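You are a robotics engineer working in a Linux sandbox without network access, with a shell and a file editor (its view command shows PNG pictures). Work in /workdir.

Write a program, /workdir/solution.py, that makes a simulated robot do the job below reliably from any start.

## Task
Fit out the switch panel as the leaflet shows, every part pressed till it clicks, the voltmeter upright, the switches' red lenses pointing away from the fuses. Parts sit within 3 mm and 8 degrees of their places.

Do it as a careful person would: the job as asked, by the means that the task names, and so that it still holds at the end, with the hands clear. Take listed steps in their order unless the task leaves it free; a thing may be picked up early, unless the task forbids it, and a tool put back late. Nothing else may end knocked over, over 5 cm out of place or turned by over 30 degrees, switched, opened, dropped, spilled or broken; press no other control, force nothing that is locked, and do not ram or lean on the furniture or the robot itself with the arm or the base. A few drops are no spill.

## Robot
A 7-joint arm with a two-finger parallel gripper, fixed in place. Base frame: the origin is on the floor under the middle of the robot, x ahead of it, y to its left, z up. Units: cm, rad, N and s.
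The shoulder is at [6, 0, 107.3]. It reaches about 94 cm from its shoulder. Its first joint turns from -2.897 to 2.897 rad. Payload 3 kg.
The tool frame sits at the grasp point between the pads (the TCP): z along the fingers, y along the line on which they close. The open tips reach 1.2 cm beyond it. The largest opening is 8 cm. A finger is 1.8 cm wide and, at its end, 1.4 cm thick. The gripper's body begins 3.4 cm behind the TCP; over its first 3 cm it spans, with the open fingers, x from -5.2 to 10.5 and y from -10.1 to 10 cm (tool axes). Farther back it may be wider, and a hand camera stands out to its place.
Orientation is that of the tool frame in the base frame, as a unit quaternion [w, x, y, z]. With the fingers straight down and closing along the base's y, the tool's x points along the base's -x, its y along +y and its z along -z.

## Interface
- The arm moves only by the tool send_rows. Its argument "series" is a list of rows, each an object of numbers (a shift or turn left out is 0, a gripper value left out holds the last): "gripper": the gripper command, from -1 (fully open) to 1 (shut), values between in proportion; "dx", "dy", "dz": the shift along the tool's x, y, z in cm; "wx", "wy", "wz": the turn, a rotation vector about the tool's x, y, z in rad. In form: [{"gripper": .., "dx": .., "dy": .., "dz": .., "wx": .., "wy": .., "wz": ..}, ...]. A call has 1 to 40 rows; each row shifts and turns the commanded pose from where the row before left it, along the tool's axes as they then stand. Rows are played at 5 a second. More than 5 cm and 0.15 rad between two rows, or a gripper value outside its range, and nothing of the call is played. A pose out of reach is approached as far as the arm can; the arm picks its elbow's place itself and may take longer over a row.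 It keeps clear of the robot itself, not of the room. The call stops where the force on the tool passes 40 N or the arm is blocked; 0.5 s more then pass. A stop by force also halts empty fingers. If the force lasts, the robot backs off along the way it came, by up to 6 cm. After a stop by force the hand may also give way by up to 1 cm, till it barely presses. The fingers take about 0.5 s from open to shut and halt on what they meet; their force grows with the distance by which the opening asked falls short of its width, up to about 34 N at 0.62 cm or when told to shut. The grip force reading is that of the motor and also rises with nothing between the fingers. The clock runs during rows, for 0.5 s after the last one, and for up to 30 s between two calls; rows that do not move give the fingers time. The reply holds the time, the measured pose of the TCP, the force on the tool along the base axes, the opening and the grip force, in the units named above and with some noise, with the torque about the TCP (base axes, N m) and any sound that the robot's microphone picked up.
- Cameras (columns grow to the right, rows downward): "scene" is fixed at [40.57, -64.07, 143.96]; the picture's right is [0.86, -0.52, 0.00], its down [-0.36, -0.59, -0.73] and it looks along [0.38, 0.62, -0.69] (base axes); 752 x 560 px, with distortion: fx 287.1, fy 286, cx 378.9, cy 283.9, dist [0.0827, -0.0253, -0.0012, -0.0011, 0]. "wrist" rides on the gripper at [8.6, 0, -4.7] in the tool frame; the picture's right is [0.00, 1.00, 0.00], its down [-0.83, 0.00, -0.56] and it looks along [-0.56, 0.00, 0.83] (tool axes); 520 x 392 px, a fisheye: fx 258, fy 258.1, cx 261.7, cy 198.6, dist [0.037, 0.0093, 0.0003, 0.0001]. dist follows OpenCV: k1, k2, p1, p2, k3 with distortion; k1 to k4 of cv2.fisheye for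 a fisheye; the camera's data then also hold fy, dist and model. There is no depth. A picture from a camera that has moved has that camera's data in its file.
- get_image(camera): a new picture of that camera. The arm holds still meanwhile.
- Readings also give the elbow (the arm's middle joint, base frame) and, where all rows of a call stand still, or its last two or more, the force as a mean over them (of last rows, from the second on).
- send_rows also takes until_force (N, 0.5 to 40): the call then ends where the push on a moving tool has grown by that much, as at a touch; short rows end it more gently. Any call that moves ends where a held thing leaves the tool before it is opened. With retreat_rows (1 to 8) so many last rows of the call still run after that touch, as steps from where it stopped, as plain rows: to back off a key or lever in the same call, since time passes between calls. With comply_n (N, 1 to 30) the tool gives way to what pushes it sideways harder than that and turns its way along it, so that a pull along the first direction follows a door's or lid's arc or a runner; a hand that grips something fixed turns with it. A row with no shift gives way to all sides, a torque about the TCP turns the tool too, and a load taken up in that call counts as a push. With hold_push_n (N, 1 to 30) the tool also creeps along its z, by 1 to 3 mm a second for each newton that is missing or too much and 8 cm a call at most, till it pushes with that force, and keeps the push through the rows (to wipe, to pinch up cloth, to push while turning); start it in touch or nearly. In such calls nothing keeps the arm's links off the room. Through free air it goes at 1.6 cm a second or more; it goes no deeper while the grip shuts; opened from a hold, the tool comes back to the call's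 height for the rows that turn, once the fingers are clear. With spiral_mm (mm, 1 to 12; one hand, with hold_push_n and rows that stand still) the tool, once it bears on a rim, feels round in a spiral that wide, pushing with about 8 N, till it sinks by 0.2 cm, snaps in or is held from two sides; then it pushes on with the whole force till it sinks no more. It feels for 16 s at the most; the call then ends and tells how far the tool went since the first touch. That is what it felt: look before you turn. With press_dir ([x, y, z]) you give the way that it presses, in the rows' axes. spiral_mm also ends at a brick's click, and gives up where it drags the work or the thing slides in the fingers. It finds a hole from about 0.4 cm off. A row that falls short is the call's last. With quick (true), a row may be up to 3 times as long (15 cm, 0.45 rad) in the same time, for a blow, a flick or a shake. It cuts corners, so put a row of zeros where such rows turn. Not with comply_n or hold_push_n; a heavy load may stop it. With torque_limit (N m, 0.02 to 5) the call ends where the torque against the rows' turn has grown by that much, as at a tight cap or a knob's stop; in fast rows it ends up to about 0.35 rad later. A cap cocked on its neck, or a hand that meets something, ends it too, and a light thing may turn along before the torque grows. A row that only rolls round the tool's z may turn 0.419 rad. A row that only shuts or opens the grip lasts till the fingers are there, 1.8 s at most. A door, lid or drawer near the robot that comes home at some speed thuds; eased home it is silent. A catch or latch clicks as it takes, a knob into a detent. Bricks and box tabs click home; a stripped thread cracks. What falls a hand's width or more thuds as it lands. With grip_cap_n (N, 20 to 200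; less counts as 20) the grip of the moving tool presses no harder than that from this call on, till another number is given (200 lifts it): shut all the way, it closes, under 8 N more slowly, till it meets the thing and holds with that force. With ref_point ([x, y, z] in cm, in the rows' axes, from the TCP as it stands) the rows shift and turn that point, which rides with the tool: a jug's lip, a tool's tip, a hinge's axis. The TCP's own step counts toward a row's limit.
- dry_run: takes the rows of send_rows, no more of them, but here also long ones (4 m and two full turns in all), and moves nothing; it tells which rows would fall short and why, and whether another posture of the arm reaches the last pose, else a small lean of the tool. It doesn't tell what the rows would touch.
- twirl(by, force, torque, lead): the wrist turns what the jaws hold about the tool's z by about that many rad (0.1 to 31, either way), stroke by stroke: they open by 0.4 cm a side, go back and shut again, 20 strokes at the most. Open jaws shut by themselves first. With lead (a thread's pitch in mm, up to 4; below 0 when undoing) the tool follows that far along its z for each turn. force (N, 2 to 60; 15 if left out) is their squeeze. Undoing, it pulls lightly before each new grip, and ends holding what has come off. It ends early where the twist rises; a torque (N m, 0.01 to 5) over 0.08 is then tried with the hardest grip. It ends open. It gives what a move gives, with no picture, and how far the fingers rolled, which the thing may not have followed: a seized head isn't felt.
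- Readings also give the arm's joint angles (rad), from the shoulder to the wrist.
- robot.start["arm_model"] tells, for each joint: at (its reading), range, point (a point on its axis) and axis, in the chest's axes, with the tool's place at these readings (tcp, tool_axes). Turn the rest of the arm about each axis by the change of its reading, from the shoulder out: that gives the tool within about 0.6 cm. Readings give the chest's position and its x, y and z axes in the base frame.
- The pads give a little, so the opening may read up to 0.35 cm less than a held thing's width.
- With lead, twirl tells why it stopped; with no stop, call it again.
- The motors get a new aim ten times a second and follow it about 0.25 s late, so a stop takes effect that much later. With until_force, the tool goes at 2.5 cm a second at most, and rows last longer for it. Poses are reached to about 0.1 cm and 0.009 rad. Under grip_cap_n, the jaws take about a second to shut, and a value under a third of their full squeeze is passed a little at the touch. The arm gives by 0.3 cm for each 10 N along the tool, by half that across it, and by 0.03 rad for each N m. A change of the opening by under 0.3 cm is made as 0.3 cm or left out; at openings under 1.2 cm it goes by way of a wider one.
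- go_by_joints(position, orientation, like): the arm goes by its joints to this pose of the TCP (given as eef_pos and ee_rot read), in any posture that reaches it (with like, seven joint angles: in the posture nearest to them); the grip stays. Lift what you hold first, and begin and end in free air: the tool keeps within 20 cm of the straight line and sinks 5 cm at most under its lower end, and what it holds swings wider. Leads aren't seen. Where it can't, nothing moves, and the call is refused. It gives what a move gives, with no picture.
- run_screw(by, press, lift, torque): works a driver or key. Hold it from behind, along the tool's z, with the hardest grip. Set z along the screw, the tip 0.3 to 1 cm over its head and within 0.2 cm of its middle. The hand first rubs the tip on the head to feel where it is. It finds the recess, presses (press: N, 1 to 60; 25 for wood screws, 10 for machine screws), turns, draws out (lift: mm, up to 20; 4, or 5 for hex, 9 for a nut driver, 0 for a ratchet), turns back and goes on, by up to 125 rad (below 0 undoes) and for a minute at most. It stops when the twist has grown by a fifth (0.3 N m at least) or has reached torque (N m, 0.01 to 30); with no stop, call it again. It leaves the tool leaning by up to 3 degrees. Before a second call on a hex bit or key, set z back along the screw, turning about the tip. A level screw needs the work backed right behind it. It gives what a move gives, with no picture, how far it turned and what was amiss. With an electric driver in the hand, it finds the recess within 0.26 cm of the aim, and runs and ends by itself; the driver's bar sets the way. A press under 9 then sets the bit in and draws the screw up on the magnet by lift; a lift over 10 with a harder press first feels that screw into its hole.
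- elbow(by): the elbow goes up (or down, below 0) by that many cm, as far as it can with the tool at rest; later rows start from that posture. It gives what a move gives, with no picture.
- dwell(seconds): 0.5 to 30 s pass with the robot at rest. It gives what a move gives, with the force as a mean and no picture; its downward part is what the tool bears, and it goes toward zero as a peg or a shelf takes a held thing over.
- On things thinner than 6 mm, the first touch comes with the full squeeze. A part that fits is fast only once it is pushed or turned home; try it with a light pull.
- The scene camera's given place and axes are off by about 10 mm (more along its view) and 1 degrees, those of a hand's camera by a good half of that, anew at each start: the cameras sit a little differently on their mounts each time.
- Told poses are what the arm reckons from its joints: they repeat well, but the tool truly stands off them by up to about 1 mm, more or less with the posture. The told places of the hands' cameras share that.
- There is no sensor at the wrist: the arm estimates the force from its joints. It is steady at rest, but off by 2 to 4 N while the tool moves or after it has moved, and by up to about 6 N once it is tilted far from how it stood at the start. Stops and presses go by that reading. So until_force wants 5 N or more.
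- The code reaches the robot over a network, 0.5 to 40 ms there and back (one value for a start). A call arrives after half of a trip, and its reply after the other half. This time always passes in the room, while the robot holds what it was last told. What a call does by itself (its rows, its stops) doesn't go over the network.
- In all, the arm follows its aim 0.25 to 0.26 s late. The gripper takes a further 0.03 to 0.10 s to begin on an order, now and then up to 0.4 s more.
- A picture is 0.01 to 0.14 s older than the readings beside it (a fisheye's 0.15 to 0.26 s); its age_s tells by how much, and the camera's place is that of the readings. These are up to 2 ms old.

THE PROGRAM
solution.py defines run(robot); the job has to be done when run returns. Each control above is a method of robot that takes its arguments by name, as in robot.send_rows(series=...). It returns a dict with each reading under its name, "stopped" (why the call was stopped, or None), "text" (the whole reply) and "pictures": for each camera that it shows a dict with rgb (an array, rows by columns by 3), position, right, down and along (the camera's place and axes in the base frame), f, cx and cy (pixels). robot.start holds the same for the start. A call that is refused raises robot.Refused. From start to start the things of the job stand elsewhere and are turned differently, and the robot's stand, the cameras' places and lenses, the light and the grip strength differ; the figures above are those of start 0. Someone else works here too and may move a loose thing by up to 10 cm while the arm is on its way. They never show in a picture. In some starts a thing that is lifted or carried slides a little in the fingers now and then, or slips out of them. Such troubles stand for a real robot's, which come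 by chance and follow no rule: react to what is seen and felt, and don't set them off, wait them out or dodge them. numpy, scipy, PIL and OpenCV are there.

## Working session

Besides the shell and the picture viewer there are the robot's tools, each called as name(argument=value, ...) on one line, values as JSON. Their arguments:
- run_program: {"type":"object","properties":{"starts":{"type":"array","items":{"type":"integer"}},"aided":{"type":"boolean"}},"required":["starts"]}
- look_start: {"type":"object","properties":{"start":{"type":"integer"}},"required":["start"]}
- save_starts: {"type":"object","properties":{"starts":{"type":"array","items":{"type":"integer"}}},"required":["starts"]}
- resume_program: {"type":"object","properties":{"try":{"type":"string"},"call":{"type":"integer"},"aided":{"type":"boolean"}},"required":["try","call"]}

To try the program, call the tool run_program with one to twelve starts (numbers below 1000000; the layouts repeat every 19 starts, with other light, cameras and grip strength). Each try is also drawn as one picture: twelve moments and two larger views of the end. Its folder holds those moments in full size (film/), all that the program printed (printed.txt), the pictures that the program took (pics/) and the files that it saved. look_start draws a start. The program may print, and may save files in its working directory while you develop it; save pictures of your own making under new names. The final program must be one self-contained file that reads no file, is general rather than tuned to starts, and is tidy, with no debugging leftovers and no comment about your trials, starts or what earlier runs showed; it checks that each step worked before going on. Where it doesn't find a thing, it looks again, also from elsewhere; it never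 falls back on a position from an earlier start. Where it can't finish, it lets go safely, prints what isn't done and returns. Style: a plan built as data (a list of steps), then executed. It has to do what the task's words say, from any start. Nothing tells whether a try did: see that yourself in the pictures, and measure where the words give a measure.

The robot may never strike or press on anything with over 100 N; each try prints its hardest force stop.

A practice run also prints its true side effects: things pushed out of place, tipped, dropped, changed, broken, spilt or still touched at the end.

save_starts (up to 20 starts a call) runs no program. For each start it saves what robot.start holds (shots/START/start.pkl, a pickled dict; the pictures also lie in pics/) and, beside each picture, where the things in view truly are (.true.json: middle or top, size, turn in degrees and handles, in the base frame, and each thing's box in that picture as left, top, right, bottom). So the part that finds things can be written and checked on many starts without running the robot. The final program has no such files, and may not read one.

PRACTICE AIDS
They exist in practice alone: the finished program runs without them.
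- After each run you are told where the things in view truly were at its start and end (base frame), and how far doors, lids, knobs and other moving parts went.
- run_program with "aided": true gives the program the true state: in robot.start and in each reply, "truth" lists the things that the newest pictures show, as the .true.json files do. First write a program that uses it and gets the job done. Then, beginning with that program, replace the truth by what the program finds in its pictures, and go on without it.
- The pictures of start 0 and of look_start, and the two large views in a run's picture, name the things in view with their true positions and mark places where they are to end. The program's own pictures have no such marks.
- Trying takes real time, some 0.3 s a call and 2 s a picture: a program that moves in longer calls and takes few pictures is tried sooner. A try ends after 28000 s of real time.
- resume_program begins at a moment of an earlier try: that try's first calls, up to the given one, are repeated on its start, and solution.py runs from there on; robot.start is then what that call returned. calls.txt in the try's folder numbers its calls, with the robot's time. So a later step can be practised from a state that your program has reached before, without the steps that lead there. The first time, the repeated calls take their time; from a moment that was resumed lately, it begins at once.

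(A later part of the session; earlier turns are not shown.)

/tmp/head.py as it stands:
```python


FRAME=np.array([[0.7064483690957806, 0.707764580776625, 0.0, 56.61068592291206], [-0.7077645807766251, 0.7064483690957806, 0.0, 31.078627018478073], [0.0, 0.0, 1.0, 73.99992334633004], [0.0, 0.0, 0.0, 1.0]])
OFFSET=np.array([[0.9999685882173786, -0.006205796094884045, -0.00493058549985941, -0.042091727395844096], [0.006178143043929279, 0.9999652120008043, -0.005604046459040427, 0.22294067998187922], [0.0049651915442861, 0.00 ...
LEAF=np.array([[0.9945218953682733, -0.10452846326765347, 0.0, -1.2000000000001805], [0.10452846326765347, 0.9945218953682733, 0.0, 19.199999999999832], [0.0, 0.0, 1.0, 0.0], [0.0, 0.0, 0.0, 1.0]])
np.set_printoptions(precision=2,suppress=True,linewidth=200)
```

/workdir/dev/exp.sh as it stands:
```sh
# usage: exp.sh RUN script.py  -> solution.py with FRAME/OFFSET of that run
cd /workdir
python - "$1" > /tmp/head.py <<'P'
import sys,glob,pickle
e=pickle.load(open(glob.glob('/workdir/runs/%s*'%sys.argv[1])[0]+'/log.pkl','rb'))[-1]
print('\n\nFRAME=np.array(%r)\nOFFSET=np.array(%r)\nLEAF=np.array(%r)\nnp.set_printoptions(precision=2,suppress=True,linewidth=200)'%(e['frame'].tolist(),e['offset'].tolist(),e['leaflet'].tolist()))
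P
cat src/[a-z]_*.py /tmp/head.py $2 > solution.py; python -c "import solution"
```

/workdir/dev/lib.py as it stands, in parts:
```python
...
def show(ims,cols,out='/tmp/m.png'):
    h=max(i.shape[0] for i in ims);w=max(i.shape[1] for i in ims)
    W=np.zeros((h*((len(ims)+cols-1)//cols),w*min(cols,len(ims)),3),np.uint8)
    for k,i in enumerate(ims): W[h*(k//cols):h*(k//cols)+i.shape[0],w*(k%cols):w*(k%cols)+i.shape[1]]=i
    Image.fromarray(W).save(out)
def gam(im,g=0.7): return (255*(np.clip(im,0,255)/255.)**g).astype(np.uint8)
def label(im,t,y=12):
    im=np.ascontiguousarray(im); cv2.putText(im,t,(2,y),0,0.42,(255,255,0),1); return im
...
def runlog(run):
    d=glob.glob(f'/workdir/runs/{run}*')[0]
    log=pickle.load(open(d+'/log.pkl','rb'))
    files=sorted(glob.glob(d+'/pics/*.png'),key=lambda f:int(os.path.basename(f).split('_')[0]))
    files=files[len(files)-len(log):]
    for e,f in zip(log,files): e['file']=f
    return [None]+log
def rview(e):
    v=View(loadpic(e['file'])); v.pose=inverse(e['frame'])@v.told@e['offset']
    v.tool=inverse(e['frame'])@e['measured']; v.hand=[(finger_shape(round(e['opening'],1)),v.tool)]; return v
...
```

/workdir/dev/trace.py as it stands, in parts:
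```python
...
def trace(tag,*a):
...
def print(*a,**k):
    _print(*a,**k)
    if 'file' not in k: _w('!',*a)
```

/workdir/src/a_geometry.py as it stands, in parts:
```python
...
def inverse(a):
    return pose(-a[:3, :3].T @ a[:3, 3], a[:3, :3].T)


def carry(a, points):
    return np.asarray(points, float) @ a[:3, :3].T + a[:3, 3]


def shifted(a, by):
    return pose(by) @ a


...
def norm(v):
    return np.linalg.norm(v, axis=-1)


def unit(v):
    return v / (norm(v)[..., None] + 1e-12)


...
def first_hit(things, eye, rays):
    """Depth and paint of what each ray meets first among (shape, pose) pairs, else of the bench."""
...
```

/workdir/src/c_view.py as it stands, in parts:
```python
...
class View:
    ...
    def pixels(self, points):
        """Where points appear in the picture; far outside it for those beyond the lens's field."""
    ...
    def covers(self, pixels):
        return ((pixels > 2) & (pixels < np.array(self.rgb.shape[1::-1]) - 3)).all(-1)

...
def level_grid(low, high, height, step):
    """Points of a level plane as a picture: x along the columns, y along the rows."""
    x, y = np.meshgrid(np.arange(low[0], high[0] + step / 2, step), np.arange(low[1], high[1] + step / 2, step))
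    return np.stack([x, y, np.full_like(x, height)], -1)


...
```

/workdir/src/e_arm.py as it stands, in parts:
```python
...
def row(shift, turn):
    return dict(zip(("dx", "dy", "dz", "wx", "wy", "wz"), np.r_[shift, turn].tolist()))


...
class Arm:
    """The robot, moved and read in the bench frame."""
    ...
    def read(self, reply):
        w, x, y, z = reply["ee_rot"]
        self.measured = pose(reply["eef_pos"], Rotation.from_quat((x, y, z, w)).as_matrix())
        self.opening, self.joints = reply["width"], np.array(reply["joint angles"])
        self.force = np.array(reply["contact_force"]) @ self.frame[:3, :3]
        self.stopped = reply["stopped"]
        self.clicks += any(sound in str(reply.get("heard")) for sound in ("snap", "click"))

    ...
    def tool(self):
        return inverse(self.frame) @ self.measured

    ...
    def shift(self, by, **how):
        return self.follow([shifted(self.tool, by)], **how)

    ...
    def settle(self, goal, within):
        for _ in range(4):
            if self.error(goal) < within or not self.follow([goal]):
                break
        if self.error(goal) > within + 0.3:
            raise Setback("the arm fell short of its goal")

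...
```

```bash
cd /workdir; cat > dev/tr.sh <<'E'
# usage: tr.sh RUN 'from-pattern' N [all]
f=$(ls -d /workdir/runs/$1*|head -1)/trace.txt
if [ -n "$4" ]; then awk -v p="$2" '$0~p{f=1} f' $f | head -$3 | cut -c1-165
else awk -v p="$2" '$0~p{f=1} f' $f | grep -v '^   [0-9]' | grep -v '^> \(pick\|bring\|put_\|press\|insert\)' | awk '/^# (spot|search|hold)/{printf "%s",$0; next} {print}' | sed 's/  */ /g' | head -$3 | cut -c1-175; fi
E
sh dev/tr.sh 033_start13 'approach white' 24; echo; sh dev/tr.sh 033_start16 'approach white' 24; echo; sh dev/tr.sh 033_start3 'approach red' 50; grep -h "felt\|touch" runs/033_start[678]/trace.txt | grep -v "felt 0 0.[01]"
```

```text
> approach white switch
# plan white switch stage w3.7 o5.10 rough False merit 3.0 pick [-267.53 10. ] place [45. 10.] at [21.58 13.42 1.03] hold [0.27 0. 1.92]
# plan white switch stage w3.7 o5.10 rough False merit 3.0 pick [-267.53 20. ] place [45. 20.] at [21.58 13.42 1.03] hold [0.37 0. 1.93]
# 110 dry row 4, 5, 6, 7, 8, 9, 10, 11 (row 4: joint 7 at its end (1 is at the shoulder); short by 1.3 cm and 0.14 rad; another po
# plan white switch stage w4.34 o5.74 rough False merit 3.0 pick [-177.53 -40. ] place [-270. -40.] at [28. -8. 1.03] hold [ 0.36 -0. 2.73]
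# plan white switch stage w4.34 o5.74 rough False merit 3.0 pick [ 2.47 40. ] place [90. 40.] at [ 28. -12. 1.03] hold [ 1.39 -0. 2.82]
# plan white switch stage w4.34 o5.74 rough False merit 2.8 pick [-177.53 -30. ] place [-270. -30.] at [28. -8. 1.03] hold [ 0.85 -0. 2.77]
# plan white switch stage w4.34 o5.74 rough False merit 2.2 pick [ 2.47 30. ] place [90. 30.] at [ 28. -12. 1.03] hold [ 1.25 -0. 2.81]
# plan white switch stage w4.34 o5.74 rough False merit 1.3 pick [-177.53 -50. ] place [-45. -50.] at [ 29.42 -11.42 1.03] hold [ 0.82 -0. 2.77]
# plan white switch stage w4.750823916693436 o6.15 rough True merit 2.2 pick [-105. -20.] place [-105. -20.] at [21. 11.91 1.03] hold [ 0.36 -0.01 2. ]
# plan white switch stage w4.467992647177312 o5.87 rough True merit 2.0 pick [-165. -20.] place [-165. -20.] at [21. 11.91 1.03] hold [0.36 0.16 2.08]
# plan white switch stage w5.08106361686843 o6.48 rough True merit 2.0 pick [-150. -20.] place [-150. -20.] at [21. 11.91 1.03] hold [ 0.36 -0.02 2.03]
! Setback: there is no way to take the white switch.
> recover
> approach white switch
# plan white switch stage w4.750823916693436 o6.15 rough True merit 1.8 pick [75. 10.] place [75. 10.] at [21. 11.91 1.03] hold [ 0.27 -0.01 1.99]
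# plan white switch stage w5.348546351063636 o6.75 rough True merit 1.9 pick [-120. -20.] place [-120. -20.] at [21. 11.91 1.03] hold [ 0.36 -0.01 2.02]
# plan white switch stage w4.750823916693436 o6.15 rough True merit 1.9 pick [-105. -30.] place [-105. -30.] at [21. 11.91 1.03] hold [ 0.42 -0.01 2.01]
# plan white switch stage w5.39595445303707 o6.80 rough True merit 1.9 pick [-135. -20.] place [-135. -20.] at [21. 11.91 1.03] hold [ 0.36 -0.02 2.02]
# plan white switch stage w4.750823916693436 o6.15 rough True merit 1.8 pick [-105. -10.] place [-105. -10.] at [21. 11.91 1.03] hold [ 0.27 -0.01 1.99]
# plan white switch stage w4.067182710011744 o5.47 rough True merit 1.7 pick [-255. 10.] place [-255. 10.] at [21. 11.91 1.03] hold [0.28 0.05 1.8 ]
# plan white switch stage w4.467992647177312 o5.87 rough True merit 1.7 pick [-165. -30.] place [-165. -30.] at [21. 11.91 1.03] hold [0.41 0.16 2.08]
# plan white switch stage w5.08106361686843 o6.48 rough True merit 1.7 pick [-150. -30.] place [-150. -30.] at [21. 11.91 1.03] hold [ 0.41 -0.02 2.03]
# plan white switch stage w5.348546351063636 o6.75 rough True merit 1.5 pick [-120. -10.] place [-120. -10.] at [21. 11.91 1.03] hold [ 0.26 -0.01 2.02]

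> approach white switch
# plan white switch stage w4.180608444501097 o5.58 rough True merit -2.2 pick [-45. -55.] place [-45. -55.] at [25.72 16.03 1.03] hold [1.77 0.07 1.9 ]
# plan white switch None
> find white switch
# search white switch [15.3 26.41 1.2 ] yaw 31.3 true-est [ 0.04 0.04 -0. ] tyaw 32 tilt 85
# plan white switch None
! Setback: there is no way to take the white switch.
> recover
> approach white switch
# plan white switch None
> find white switch
# search white switch [15.29 26.41 1.2 ] yaw 31.1 true-est [ 0.05 0.03 -0. ] tyaw 32 tilt 85
# plan white switch None
! Setback: there is no way to take the white switch.
> recover
> approach white switch
# plan white switch None
> find white switch
# search white switch [15.31 26.4 1.2 ] yaw 31.8 true-est [ 0.03 0.04 -0. ] tyaw 32 tilt 85
# plan white switch None
! Setback: there is no way to take the white switch.
> recover
> approach white switch
# plan white switch None

> approach red fuse
# plan red fuse stage w1.82 o3.22 rough False merit 4.8 pick [-107.09 0. ] place [-180. 0.] at [-27.96 -16. 0.2 ] hold [0. 1.04 1.9 ]
# spot red fuse [sup -1.2 col -0.50 edge 0.32 exp 1.00] [-16.7 -19.21 0.24] yaw -137.5 true-est [-0.15 -0.39 0.06] tyaw 160 tilt 87
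# spot red fuse [sup 2.2 col 0.77 edge 0.62 exp 1.00] [-16.84 -19.67 0.24] yaw 160.1 true-est [-0.01 0.07 0.06] tyaw 160 tilt 87
> approach red fuse
# plan red fuse final w1.82 o3.22 rough False merit 2.3 pick [ 0. -50.] place [90. 37.3] at [ 3.2 -3.4 4.82] hold [0. 1.3 1.91]
# spot red fuse [sup 2.4 col 0.85 edge 0.87 exp 1.00] [-26.96 -15.91 0.24] yaw 91.4 true-est [0.01 0.02 0.06] tyaw 92 tilt 87
# hold red fuse [ 3.26 -3.43 9.2 ] yaw -179.9 true-est [-0. -0.07 -0.1 ] tyaw 181 tilt 2 
 [ 3.26 -3.4 9.14] yaw -179.9 true-est [-0. -0.1 -0.04] tyaw 181 tilt 2 0.47 [ 0. 0.03 0.05 -0.16]
# felt 0 0.50 [0. 0.05] 0
# pushed 0.50 0
# hold red fuse [ 3.26 -3.34 7.52] yaw 178.6 true-est [-0. -0.06 -0.12] tyaw 179 tilt 3 
 [ 3.26 -3.4 7.45] yaw 178.6 true-est [-0. 0. -0.05] tyaw 179 tilt 3 0.44 [-0. -0.05 0.06 -0.65]
# felt 0.50 0.30 [-0.51 1.26] 0
# pushed 0.30 0
# touch False [-0.02 0.02 0.42] 0.00
# pressed [-0.02 0.02 0.42] 0
! Setback: the red fuse isn't in its seat.
> recover
> find red fuse
# search red fuse [ 2.82 -1.16 4.54] yaw 0.2 true-est [-0.06 -0.05 0.06] tyaw 179 tilt 87
> approach red fuse
# plan red fuse stage w1.8821231198724848 o3.28 rough True merit 3.0 pick [-90. 0.] place [0. 0.] at [20.04 -9.99 0.2 ] hold [-0.01 1.08 1.01]
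# spot red fuse [sup 2.8 col 0.69 edge 0.60 exp 1.00] [ 2.8 -1.24 4.54] yaw -1.1 true-est [-0.05 0.04 0.06] tyaw 179 tilt 87
> approach red fuse
# plan red fuse final w1.82 o3.22 rough False merit 2.3 pick [ -0.58 -50. ] place [90. 37.3] at [ 3.2 -3.4 4.82] hold [0. 1.3 1.91]
# spot red fuse [sup 2.8 col 0.88 edge 0.87 exp 1.00] [20.83 -9.71 0.24] yaw 89.9 true-est [-0.08 0. 0.06] tyaw 270 tilt 87
# hold red fuse [ 3.27 -3.5 9.14] yaw 179.9 true-est [-0.01 -0.1 -0.14] tyaw -0 tilt 1 
 [ 3.27 -3.54 9.11] yaw 179.9 true-est [-0.01 -0.06 -0.11] tyaw -0 tilt 1 0.53 [ 0. -0.03 0.02 -0.74]
# felt 0 0.40 [0.1 0.16] 0
# pushed 0.40 0
# touch True [-0.03 0.06 0.42] 0.48
# pressed [-0.05 0.08 0.02] 1
> approach orange fuse
# plan orange fuse stage w1.82 o3.22 rough False merit 4.6 pick [-217.37 0. ] place [90. 0.] at [-23. -10.04 0.2 ] hold [0. 1.04 1.9 ]
# spot orange fuse [sup -3.3 col -1.00 edge 0.13 exp 1.00] [-24.14 -9.83 0.24] yaw 133.9 true-est [-0.01 -8.77 0.06] tyaw 51 tilt 87
# spot orange fuse [sup -3.2 col -1.00 edge 0.00 exp 1.00] [-23.14 -11.23 0.24] yaw 52.6 true-est [-1.01 -7.36 0.06] tyaw 51 tilt 87
> find orange fuse
# search orange fuse [-24.09 -18.61 0.24] yaw 50.1 true-est [-0.06 0.02 0.06] tyaw 51 tilt 87
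# plan orange fuse final w1.82 o3.22 rough False merit 1.5 pick [-40.31 -50. ] place [-90. 37.3] at [-0.8 -3.4 4.82] hold [0. 1.3 1.91]
# spot orange fuse [sup 2.6 col 0.93 edge 1.00 exp 1.00] [-24.08 -18.61 0.24] yaw 50.5 true-est [-0.07 0.02 0.06] tyaw 51 tilt 87
# hold orange fuse [-0.84 -3.42 8.99] yaw -0.1 true-est [-0. 0.02 -0.19] tyaw -0 tilt 1 
 [-0.84 -3.38 8.85] yaw -0.1 true-est [-0. -0.02 -0.05] tyaw -0 tilt 1 0.34 [-0. -0.02 0.11 -1.2 ]
# felt 0 0.37 [-0.17 0.21] 0
# pushed 0.37 0
# touch True [ 0.02 -0.04 0.38] 0.48
# pressed [ 0.05 0.06 -0.09] 1
> approach dust cap
# plan dust cap final w2.1 o3.50 rough False merit 4.3 pick [-192.62 0. ] place [-195. 0.] at [-6.4 -2.5 4.38] hold [0. 0. 2.55]
# spot dust cap [sup 14.6 col 0.84 edge 0.83 exp 1.00] [-19.47 -2.07 1.05] yaw -1.4 true-est [ 0.03 -0.02 -0.05] tyaw 182 tilt 0
# felt 0 0.28 [0.12 0.02] 0
# touch True [-0.04  0.06  0.45] 0.46
# felt 0 0.34 [-0.06  0.12] 0
# touch True [-0.05 -0.    0.38] 0.46
# felt 0 0.30 [-0.16 -0.16] 0
# touch True [0.02 0.05 0.42] 0.46
# felt 0 0.46 [ 0.02 -0.06] 0
# touch True [-0.01 -0.01  0.38] 0.47
# felt 0 0.36 [ 0.1  -0.05] 0
# touch True [ 0.03 -0.06  0.42] 0.47
# felt 0 0.50 [0.05 0.23] 0
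# felt 0.50 0.48 [-0.12  0.43] 0
# touch True [-0.03  0.03  0.36] 0.51
# felt 0 -0.03 [-0.04  0.04] 1
# felt 0 0.42 [0.14 0.11] 0
# touch True [-0.03  0.06  0.41] 0.48
# touch False [0.03 0.04 0.38] 0.00
# touch False [ 0.01 -0.07  0.4 ] 0.00
# touch False [0.02 0.02 0.37] 0.00
# felt 0 0.45 [ 0.04 -0.13] 0
# touch True [-0.02  0.03  0.42] 0.48
```

```bash
cd /workdir; sh dev/tr.sh 033_start8 'approach blue' 75 | grep -v '^ \[' | cut -c1-150; grep -n "stopped" runs/033_start8/trace.txt | grep -v "changed by\|it sank" | head -12 | cut -c1-150
```

```text
> approach blue fuse
# plan blue fuse stage w1.82 o3.22 rough False merit 4.6 pick [-219.29 0. ] place [-90. 0.] at [-23. -14.04 0.2 ] hold [0. 1.04 1.9 ]
# spot blue fuse [sup 2.5 col 0.90 edge 0.81 exp 1.00] [-21.84 -14.38 0.24] yaw -129.7 true-est [0.12 0. 0.06] tyaw -130 tilt 87
> approach blue fuse
# plan blue fuse final w1.82 o3.22 rough False merit 2.1 pick [-90. -50.] place [-90. 37.3] at [ 7.2 -3.4 4.82] hold [0. 1.3 1.91]
# spot blue fuse [sup 2.8 col 0.92 edge 0.92 exp 1.00] [-23.04 -14.95 0.24] yaw 0.0 true-est [0.04 0. 0.06] tyaw -0 tilt 87
# hold blue fuse [ 7.24 -3.51 9.01] yaw -0.2 true-est [ 0.11 0.19 -0.21] tyaw 1 tilt 3 
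# felt 0 0.42 [0.14 0.11] 0
# pushed 0.42 0
# touch True [-0.03 0.06 0.41] 0.48
# pressed [-0.08 0.07 -0.07] 1
> approach red fuse
# plan red fuse stage w2.224257841926363 o3.62 rough True merit 2.9 pick [ 90. -10.] place [ 0. -10.] at [21.9 3.67 0.2 ] hold [-0.09 1.22 1.05]
# spot red fuse [sup 0.2 col -0.23 edge 0.80 exp 0.08] [9.53 9.01 0.24] yaw -20.9 true-est [ 0.11 -0.04 0.06] tyaw -20 tilt 87
# spot red fuse [sup 0.9 col 0.19 edge 0.84 exp 1.00] [9.54 9.02 0.24] yaw -20.0 true-est [ 0.1 -0.04 0.06] tyaw -20 tilt 87
> approach red fuse
# plan red fuse stage w1.82 o3.22 rough False merit 4.8 pick [-200.17 0. ] place [0. 0.] at [20.04 4. 0.2 ] hold [0. 1.04 1.9 ]
# spot red fuse [sup 2.8 col 0.74 edge 0.79 exp 1.00] [22.06 4.17 0.24] yaw -82.2 true-est [ 0.01 -0.02 0.06] tyaw -82 tilt 87
# plan red fuse stage w1.82 o3.22 rough False merit 4.8 pick [7.84 0. ] place [-225. 0.] at [21.32 4.68 0.2 ] hold [0. 1.04 1.9 ]
# spot red fuse [sup 1.6 col 0.47 edge 0.88 exp 1.00] [22.18 4.12 0.24] yaw -82.4 true-est [-0.1 0.03 0.06] tyaw -82 tilt 87
> approach red fuse
# plan red fuse final w1.82 o3.22 rough False merit 2.3 pick [-45. -50.] place [-90. 37.3] at [ 3.2 -3.4 4.82] hold [0. 1.3 1.91]
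# spot red fuse [sup 2.3 col 0.77 edge 0.94 exp 1.00] [22.01 4.1 0.24] yaw 42.3 true-est [-0.01 -0.02 0.06] tyaw 42 tilt 87
# hold red fuse [ 3.17 -3.43 9. ] yaw 0.0 true-est [ 0.08 0.25 -0.2 ] tyaw -0 tilt 1 
# felt 0 0.02 [0.02 0.83] 0
# pushed 0.02 0
# touch False [0.03 0.04 0.38] 0.00
# pressed [0.03 0.04 0.38] 0
! Setback: the red fuse isn't in its seat.
> recover
> find red fuse
# search red fuse [3.22 0.02 4.54] yaw -0.9 true-est [ 0.05 -0.09 0.66] tyaw 1 tilt 131
> approach red fuse
# plan red fuse stage w1.82 o3.22 rough False merit 3.6 pick [-268.87 -10. ] place [-180. -10.] at [20.04 0. 0.2 ] hold [0. 1.18 1.91]
# spot red fuse [sup 2.7 col 0.78 edge 1.00 exp 1.00] [3.25 0.24 4.54] yaw -2.1 true-est [ 0.01 -0.3 0.66] tyaw 1 tilt 131
# plan red fuse stage w1.82 o3.22 rough False merit 2.8 pick [ 87.9 -30. ] place [-180. -30.] at [20.04 0. 0.2 ] hold [0. 1.33 1.91]
# spot red fuse [sup 2.8 col 0.81 edge 0.85 exp 1.00] [3.23 0.07 4.54] yaw 0.6 true-est [ 0.03 -0.13 0.66] tyaw 1 tilt 131
> approach red fuse
# plan red fuse final w1.82 o3.22 rough False merit 2.3 pick [ 0. -50.] place [-90. 37.3] at [ 3.2 -3.4 4.82] hold [0. 1.3 1.91]
# spot red fuse [sup 2.4 col 0.80 edge 1.00 exp 1.00] [20.79 0.04 0.24] yaw 88.4 true-est [0.15 0.01 0.06] tyaw 89 tilt 87
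# hold red fuse [ 3.16 -3.3 8.99] yaw -0.4 true-est [ 0.03 0.2 -0.09] tyaw -0 tilt 1 
# felt 0 0.12 [-0.03 0.57] 0
# pushed 0.12 0
# touch False [ 0.01 -0.07 0.4 ] 0.00
# pressed [ 0.01 -0.07 0.4 ] 0
! Setback: the red fuse isn't in its seat.
> recover
> find red fuse
# search red fuse [ 2.89 -0.43 4.54] yaw 0.9 true-est [ 0.08 -0.06 0.36] tyaw 3 tilt 112
> approach red fuse
# plan red fuse stage w1.82 o3.22 rough False merit 3.9 pick [-87.35 0. ] place [0. 0.] at [20.04 0. 0.2 ] hold [0. 1.04 1.9 ]
# spot red fuse [sup 0.9 col 0.20 edge 0.61 exp 1.00] [ 2.97 -1.07 4.54] yaw 5.2 true-est [0.01 0.58 0.36] tyaw 3 tilt 112
# plan red fuse stage w1.9469277007251806 o3.35 rough True merit 3.0 pick [-90. 0.] place [0. 0.] at [20.05 -1.09 0.2 ] hold [0.05 1.08 1.02]
# spot red fuse [sup 0.9 col 0.16 edge 0.63 exp 1.00] [ 2.94 -1.13 4.54] yaw 6.5 true-est [0.04 0.64 0.36] tyaw 3 tilt 112
> approach red fuse
# plan red fuse final w1.82 o3.22 rough False merit 2.3 pick [ 5.22 -50. ] place [-90. 37.3] at [ 3.2 -3.4 4.82] hold [0. 1.3 1.91]
# spot red fuse [sup 2.4 col 0.83 edge 1.00 exp 1.00] [20.34 -1.11 0.24] yaw 96.0 true-est [ 0.11 -0.05 0.06] tyaw 97 tilt 87
# hold red fuse [ 3.2 -3.44 9.09] yaw -0.4 true-est [-0.02 0.19 -0.19] tyaw -0 tilt 2 
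# felt 0 0.11 [-0.15 0.33] 0
# pushed 0.11 0
# touch False [0.02 0.02 0.37] 0.00
# pressed [0.02 0.02 0.37] 0
! Setback: the red fuse isn't in its seat.
> recover
> find red fuse
# search red fuse [ 2.96 -1.63 4.54] yaw -179.7 true-est [ 0.09 -0.2 0.46] tyaw -0 tilt 115
> approach red fuse
# plan red fuse stage w1.82 o3.22 rough False merit 3.9 pick [-269.29 0. ] place [-0. 0.] at [20.04 -2. 0.2 ] hold [0. 1.04 1.9 ]
# spot red fuse [sup 0.7 col 0.41 edge 0.95 exp 1.00] [ 2.98 -1.75 4.54] yaw 179.8 true-est [ 0.06 -0.08 0.46] tyaw -0 tilt 115
> approach red fuse
# plan red fuse final w1.82 o3.22 rough False merit 2.3 pick [ 0. -50.] place [-90. 37.3] at [ 3.2 -3.4 4.82] hold [0. 1.3 1.91]
951:   780 t1124 r3 [-23.   -14.99   1.36] F[-1.  -1.7  0.9] w2.80  stopped in row 1: the force on the tool passed its limit at 40 N (the 
1075:   890 t1256 r3 [-23.03 -15.01   1.32] F[ 3.1 -3.5  4.1] w2.78  stopped in row 1: the force on the tool passed its limit at 40 N (the 
1198:   1001 t1386 r7 [-23.01 -15.     1.33] F[-0.6 -0.6  2.1] w1.80  stopped in row 7: the force on the tool passed its limit at 40 N (the 
1264:   1059 t1464 r3 [-22.94 -15.03   1.32] F[ 0.2 -1.2  2.5] w2.78  stopped in row 1: the force on the tool passed its limit at 40 N (the 
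1299:   1091 t1510 r3 [-23.08 -15.     1.35] F[-0.  -0.7  0.2] w2.88  stopped in row 1: the force on the tool passed its limit at 40 N (the 
1322:   1110 t1536 r3 [-23.02 -15.02   1.33] F[ 0.5 -0.5 -0.3] w2.78  stopped in row 1: the force on the tool passed its limit at 40 N (the 
1382:   1164 t1601 r3 [-23.04 -14.99   1.34] F[-1.7 -1.8  0.2] w2.80  stopped in row 1: the force on the tool passed its limit at 40 N (the 
1546:   1310 t1771 r7 [-23.03 -15.     1.31] F[ 0.4 -0.9  1.1] w1.80  stopped in row 7: the force on the tool passed its limit at 40 N (the 
1583:   1344 t1818 r3 [-23.07 -14.92   1.34] F[-0.5  1.1  2.1] w1.78  stopped in row 1: the force on the tool passed its limit at 40 N (the 
1629:   1385 t1878 r3 [-22.95 -15.03   1.34] F[ 0.4 -1.3  2.9] w2.80  stopped in row 1: the force on the tool passed its limit at 40 N (the 
```

```bash
cd /workdir; sed -n '925,955p' runs/033_start8/trace.txt | cut -c1-330; export OMP_NUM_THREADS=1; cat > /tmp/a.py <<'E'
exec(open('/workdir/dev/lib.py').read())
L=runlog('033_start8')+runlog('033_start6')[1:]+runlog('033_start3')[1:]
ims=[]
for tgt,sh in (((-8.6,-13.5,1.2),1),((3.2,-3.4,5.1),0)):
    c=[]
    for e in L[13:]:
        if e['camera']!='wrist' or not e['offset'][:3,3].any(): continue
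        v=rview(e); t=np.array(tgt); d=t-v.eye
        if v.covers(v.pixels(t)) and -unit(d)[2]>0.75 and (sh or e['poses']['red fuse'] is not None and e['poses']['red fuse'][2,3]<2) and first_hit(v.hand,v.eye,unit(d)[None])[0][0]>99: c.append((norm(d),e))
    c.sort(key=lambda x:x[0])
    for d,e in c[:2]:
        v=rview(e); g=level_grid(np.array(tgt[:2])-(7,1.8),np.array(tgt[:2])+(7,1.8),tgt[2],0.01)[::-1]
        im=gam(cv2.remap(v.rgb,np.float32(v.pixels(g)),None,cv2.INTER_CUBIC)); im[::20,::20]=(255,0,255); ims.append(label(im,'%.1f'%d))
show(ims,1)
E
python /tmp/a.py
```

```text
   757 t1093 r3 [-23.1  -15.02   1.36] F[-1.3 -1.1  0.6] w1.78  
> bring orange fuse
   759 t1094 r3 [-22.93 -15.03   3.12] F[-1.6 -2.1  0.3] w1.78  
> put_down orange fuse
   760 t1096 r7 [-22.98 -14.99   1.34] F[-0.1 -2.3  3.1] w1.78  
   761 t1097 r3 [-22.93 -15.08   1.34] F[-1.  -1.4  3.5] w2.78  
   762 t1098 r3 [-22.93 -15.04   5.71] F[-0.1 -0.1  0.4] w2.78  
> approach orange fuse
# plan orange fuse stage w1.9333188937384467 o3.33 rough True merit 3.8 pick [-210.    0.] place [-210.    0.] at [-22.52 -14.17   0.2 ] hold [-0.   -1.08  1.02]
   764 t1110 r1 [-23.04 -14.97   5.82] F[-0.6 -1.3 -0.4] w2.78  
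   765 t1111 r3 [-23.05 -14.97   5.84] F[-1.1 -1.3 -0.7] w7.96  
   766 t1112 r2 [-23.05 -14.98   5.84] F[-1.1 -1.4 -0.7] w7.96  
   767 picture 69
# spot orange fuse 
      [sup 2.8 col 0.82 edge 0.96 exp 1.00] [-22.97 -15.08   0.24] yaw -29.5 true-est [0.04 0.06 0.06] tyaw -30 tilt 87
   769 t1114 r3 [-23.   -15.09   5.86] F[-0.6 -1.1  0.4] w7.96  
   770 t1115 r3 [-23.01 -15.1    5.86] F[-0.6 -1.1  0.4] w3.36  
> pick orange fuse
   773 t1117 r8 [-22.92 -15.09   2.18] F[-2.2 -0.8  1.6] w3.36  
   774 t1118 r2 [-22.92 -15.11   1.32] F[-1.6 -1.   0.9] w3.36  
   775 t1120 r3 [-22.92 -15.11   1.32] F[-1.3 -1.3  1.2] w1.80  
> bring orange fuse
   777 t1120 r2 [-22.93 -15.03   3.15] F[-2.3 -1.4 -0.7] w1.80  
> put_down orange fuse
   778 t1123 r7 [-23.   -14.99   1.33] F[-2.1 -0.3  2. ] w1.80  stopped in row 7: the force on the tool changed by as much as was aske
   779 t1123 r1 [-23.01 -14.99   1.33] F[-1.3 -0.7  4.2] w1.80  
   780 t1124 r3 [-23.   -14.99   1.36] F[-1.  -1.7  0.9] w2.80  stopped in row 1: the force on the tool passed its limit at 40 N (the 
   781 t1125 r3 [-23.   -14.99   5.84] F[ 0.4 -1.4 -0.3] w2.50  
> approach orange fuse
# plan orange fuse stage w1.9333188937384467 o3.33 rough True merit 3.8 pick [-210.    0.] place [-210.    0.] at [-22.52 -14.17   0.2 ] hold [-0.   -1.08  1.02]
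   783 t1133 r2 [-23.   -14.97   5.83] F[ 0.4 -1.4 -0.3] w2.50  
```

View /tmp/m.png

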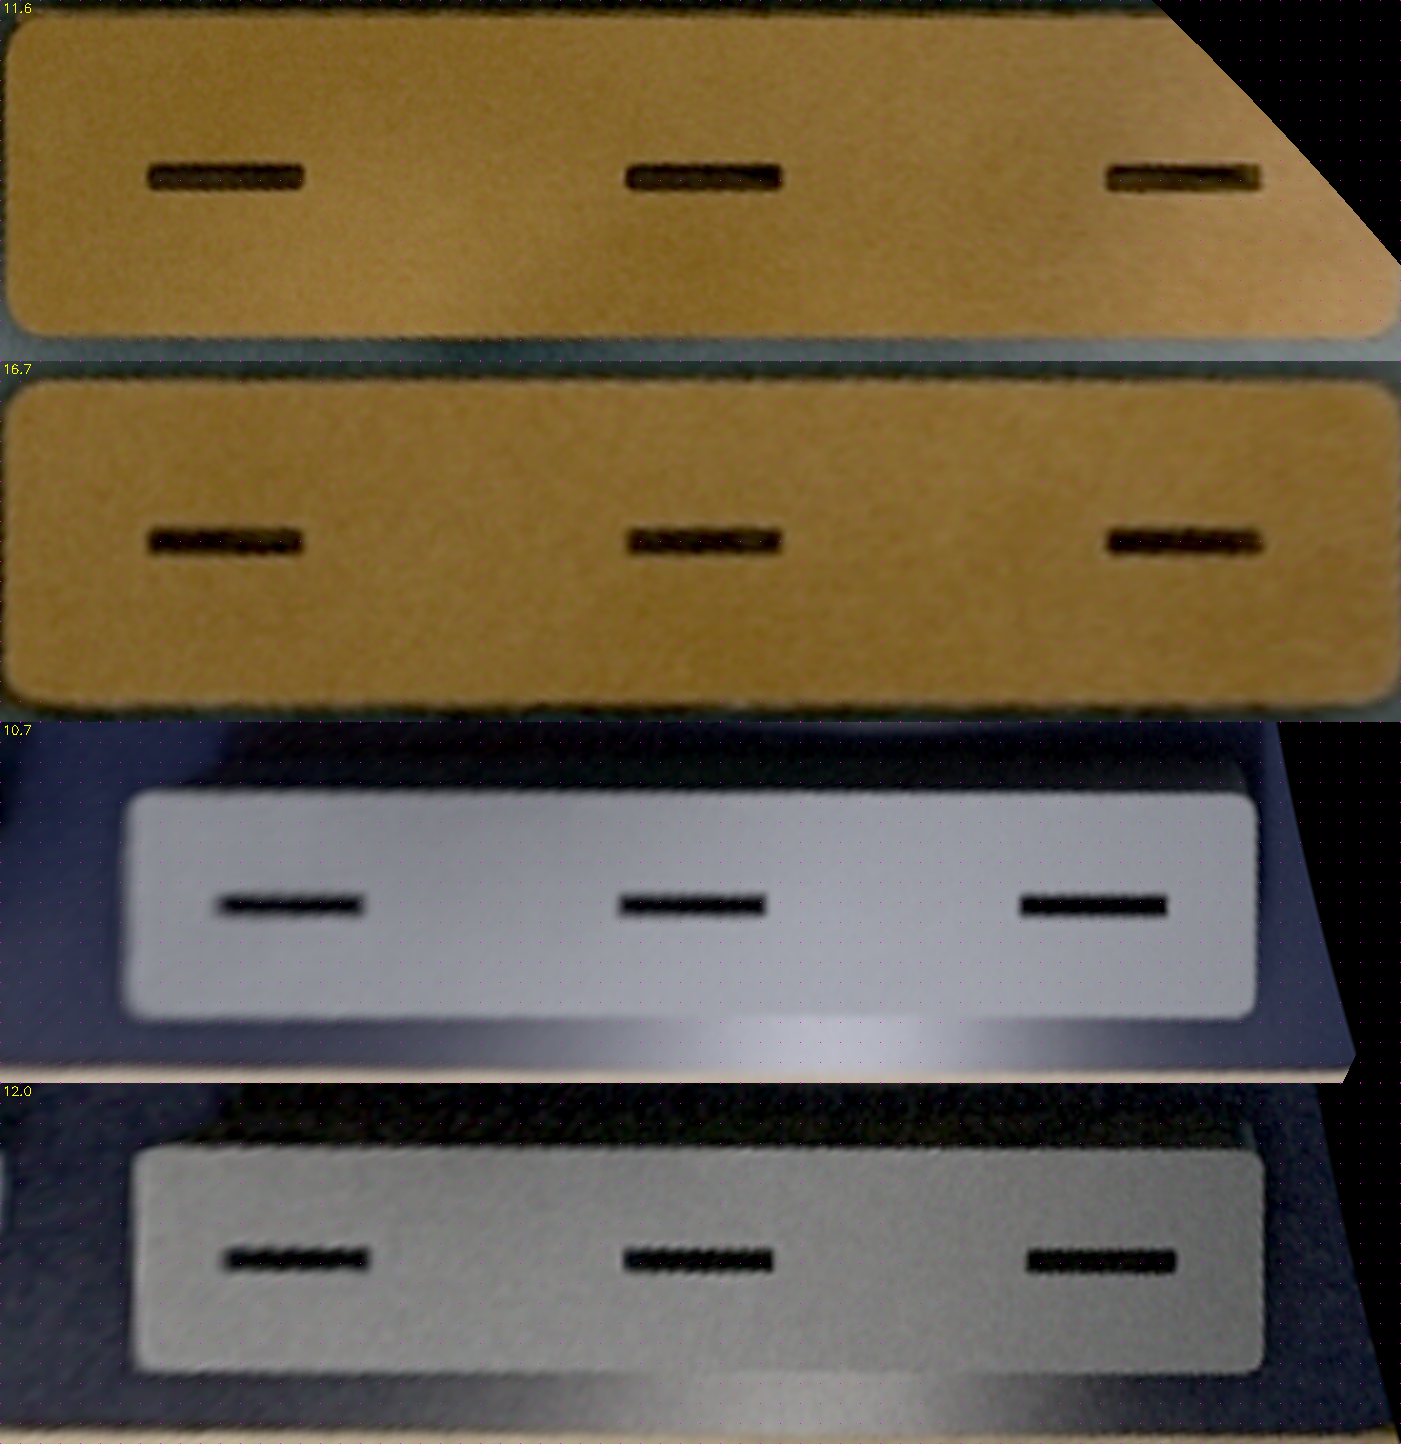

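```bash
cd /workdir; grep -n -A9 "insert red fuse" runs/033_start8/trace.txt | head -12 | cut -c1-200; grep -B8 "insert red fuse" runs/033_start8/trace.txt | head -9 | cut -c1-200; cat > dev/x3.py <<'E'
def tr(robot,arm,tag,name='red blade'):
    o=robot.get_image(camera='wrist')
    t=[t for t in o['truth'] if name in t['name']]
    print(tag,arm.tool[:3,3],arm.force.round(1),t and (carry(inverse(FRAME),t[0]['centre']),t[0]['tilt']),(arm.stopped or '')[:20])
def run(robot):
    arm=Arm(robot); arm.frame=FRAME
    def step(*ds,rest=2): arm.read(robot.send_rows(series=[row(np.array(d)@arm.tool[:3,:3],0*X) for d in ds]+[{'dz':0.0}]*rest))
    T=arm.tool.copy(); tr(robot,arm,'start')
    arm.settle(shifted(T,(0,0.15,0)),0.04)
    arm.shift(-1.0*Z,pace=0.07,until_force=5); tr(robot,arm,'touch')
    step(-0.08*Z); tr(robot,arm,'load')
    z0=arm.tool[2,3]
    for k in range(14):
        step(-0.06*Y); tr(robot,arm,'drag')
        if arm.tool[2,3]<z0-0.07: break
    for k in range(3): step(-0.1*Z); tr(robot,arm,'down')
E
sh dev/exp.sh 033_start8 dev/x3.py
```

```text
600:> insert red fuse
601-   496 t653 r2 [ 3.16 -2.12  9.95] F[-0.1 -1.3 -0.5] w1.80  
602-   497 picture 45
603-# hold red fuse 
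604-      [ 3.17 -3.43  9.  ] yaw 0.0 true-est [ 0.08  0.25 -0.2 ] tyaw -0 tilt 1 
605-      [ 3.17 -3.39  8.96] yaw 0.0 true-est [ 0.08  0.21 -0.16] tyaw -0 tilt 1 0.40 [-0.   -0.04  0.04 -0.01]
606-   498 t654 r1 [ 3.19 -2.07  7.54] F[ 0.4  1.3 -0.1] w1.80  
607-   499 t670 r3 [ 3.22 -1.25  6.34] F[0.4 0.2 1.2] w1.78  stopped in row 3: it sank and bears again, or is held from two sides; 
608-# felt 0 0.02 [0.02 0.83] 0
609-# pushed 0.02 0
--
677:> insert red fuse
   487 t634 r3 [22.58  3.45  6.08] F[-1.6 -0.6 -0.5] w3.18  
> pick red fuse
   490 t636 r8 [22.56  3.39  2.43] F[-2.1  0.4  1.9] w3.18  
   491 t637 r2 [22.6   3.44  1.6 ] F[-0.4 -1.  -0.5] w3.18  
   492 t638 r3 [22.6   3.44  1.6 ] F[ 0.1 -1.4 -0.5] w1.80  
> bring red fuse
   494 t647 r40 [ 9.67 -0.28 10.01] F[0.5 0.5 0.5] w1.80  
   495 t652 r22 [ 3.2  -2.09  9.96] F[-0.3 -2.4 -0.1] w1.80  
> insert red fuse
```

```bash
cd /workdir; ls; ls dev src runs | head -100; wc -l src/*.py; cat dev/build.sh dev/tr.sh dev/exp.sh; cat dev/x3.py
```

```text
dev
pics
runs
shots
solution.py
src
start0
dev:
P2.pkl
align.py
ba.py
base.py
build.sh
cal.pkl
collect.py
cols.pkl
crop.py
dbgplan.py
e1.py
e10.py
e2.py
e3.py
e4.py
e5.py
e6.py
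e7.py
e8.py
e9.py
evalcal.py
evalcal2.py
evalclose.py
evalodd.py
evalplan.py
evalsearch.py
exp.sh
found0.pkl
found1.pkl
found10.pkl
found11.pkl
found12.pkl
found13.pkl
found14.pkl
found15.pkl
found16.pkl
found17.pkl
found18.pkl
found2.pkl
found3.pkl
found4.pkl
found5.pkl
found6.pkl
found7.pkl
found8.pkl
found9.pkl
held.py
kin.py
lib.py
mont.py
ortho.py
poses.pkl
t1.py
t2.py
t3.py
t4.py
t5.py
tr.sh
trace.py
vis0.py
x1.py
x2.py
x3.py

runs:
002_start1
003_start0
004_start0
005_start2
006_start2
007_start2
008_start2
009_start2
010_start2
011_start2
012_start2
013_start2
014_start0
014_start4
015_start1
015_start10
015_start2
015_start3
015_start5
015_start6
015_start7
015_start8
015_start9
016_start11
016_start12
016_start13
016_start14
016_start15
016_start16
016_start17
016_start18
017_start1
018_start1
019_start1
  201 src/a_geometry.py
  144 src/b_models.py
  184 src/c_view.py
  234 src/d_find.py
  235 src/e_arm.py
  173 src/f_plan.py
  346 src/g_job.py
 1517 total
cd /workdir; cat src/[a-z]_*.py dev/trace.py > solution.py; python -c "import solution"
# usage: tr.sh RUN 'from-pattern' N [all]
f=$(ls -d /workdir/runs/$1*|head -1)/trace.txt
if [ -n "$4" ]; then awk -v p="$2" '$0~p{f=1} f' $f | head -$3 | cut -c1-165
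else awk -v p="$2" '$0~p{f=1} f' $f | grep -v '^   [0-9]' | grep -v '^> \(pick\|bring\|put_\|press\|insert\)' | awk '/^# (spot|search|hold)/{printf "%s",$0; next} {print}' | sed 's/  */ /g' | head -$3 | cut -c1-175; fi
# usage: exp.sh RUN script.py  -> solution.py with FRAME/OFFSET of that run
cd /workdir
python - "$1" > /tmp/head.py <<'P'
import sys,glob,pickle
e=pickle.load(open(glob.glob('/workdir/runs/%s*'%sys.argv[1])[0]+'/log.pkl','rb'))[-1]
print('\n\nFRAME=np.array(%r)\nOFFSET=np.array(%r)\nLEAF=np.array(%r)\nnp.set_printoptions(precision=2,suppress=True,linewidth=200)'%(e['frame'].tolist(),e['offset'].tolist(),e['leaflet'].tolist()))
P
cat src/[a-z]_*.py /tmp/head.py $2 > solution.py; python -c "import solution"
def tr(robot,arm,tag,name='red blade'):
    o=robot.get_image(camera='wrist')
    t=[t for t in o['truth'] if name in t['name']]
    print(tag,arm.tool[:3,3],arm.force.round(1),t and (carry(inverse(FRAME),t[0]['centre']),t[0]['tilt']),(arm.stopped or '')[:20])
def run(robot):
    arm=Arm(robot); arm.frame=FRAME
    def step(*ds,rest=2): arm.read(robot.send_rows(series=[row(np.array(d)@arm.tool[:3,:3],0*X) for d in ds]+[{'dz':0.0}]*rest))
    T=arm.tool.copy(); tr(robot,arm,'start')
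    arm.settle(shifted(T,(0,0.15,0)),0.04)
    arm.shift(-1.0*Z,pace=0.07,until_force=5); tr(robot,arm,'touch')
    step(-0.08*Z); tr(robot,arm,'load')
    z0=arm.tool[2,3]
    for k in range(14):
        step(-0.06*Y); tr(robot,arm,'drag')
        if arm.tool[2,3]<z0-0.07: break
    for k in range(3): step(-0.1*Z); tr(robot,arm,'down')
```

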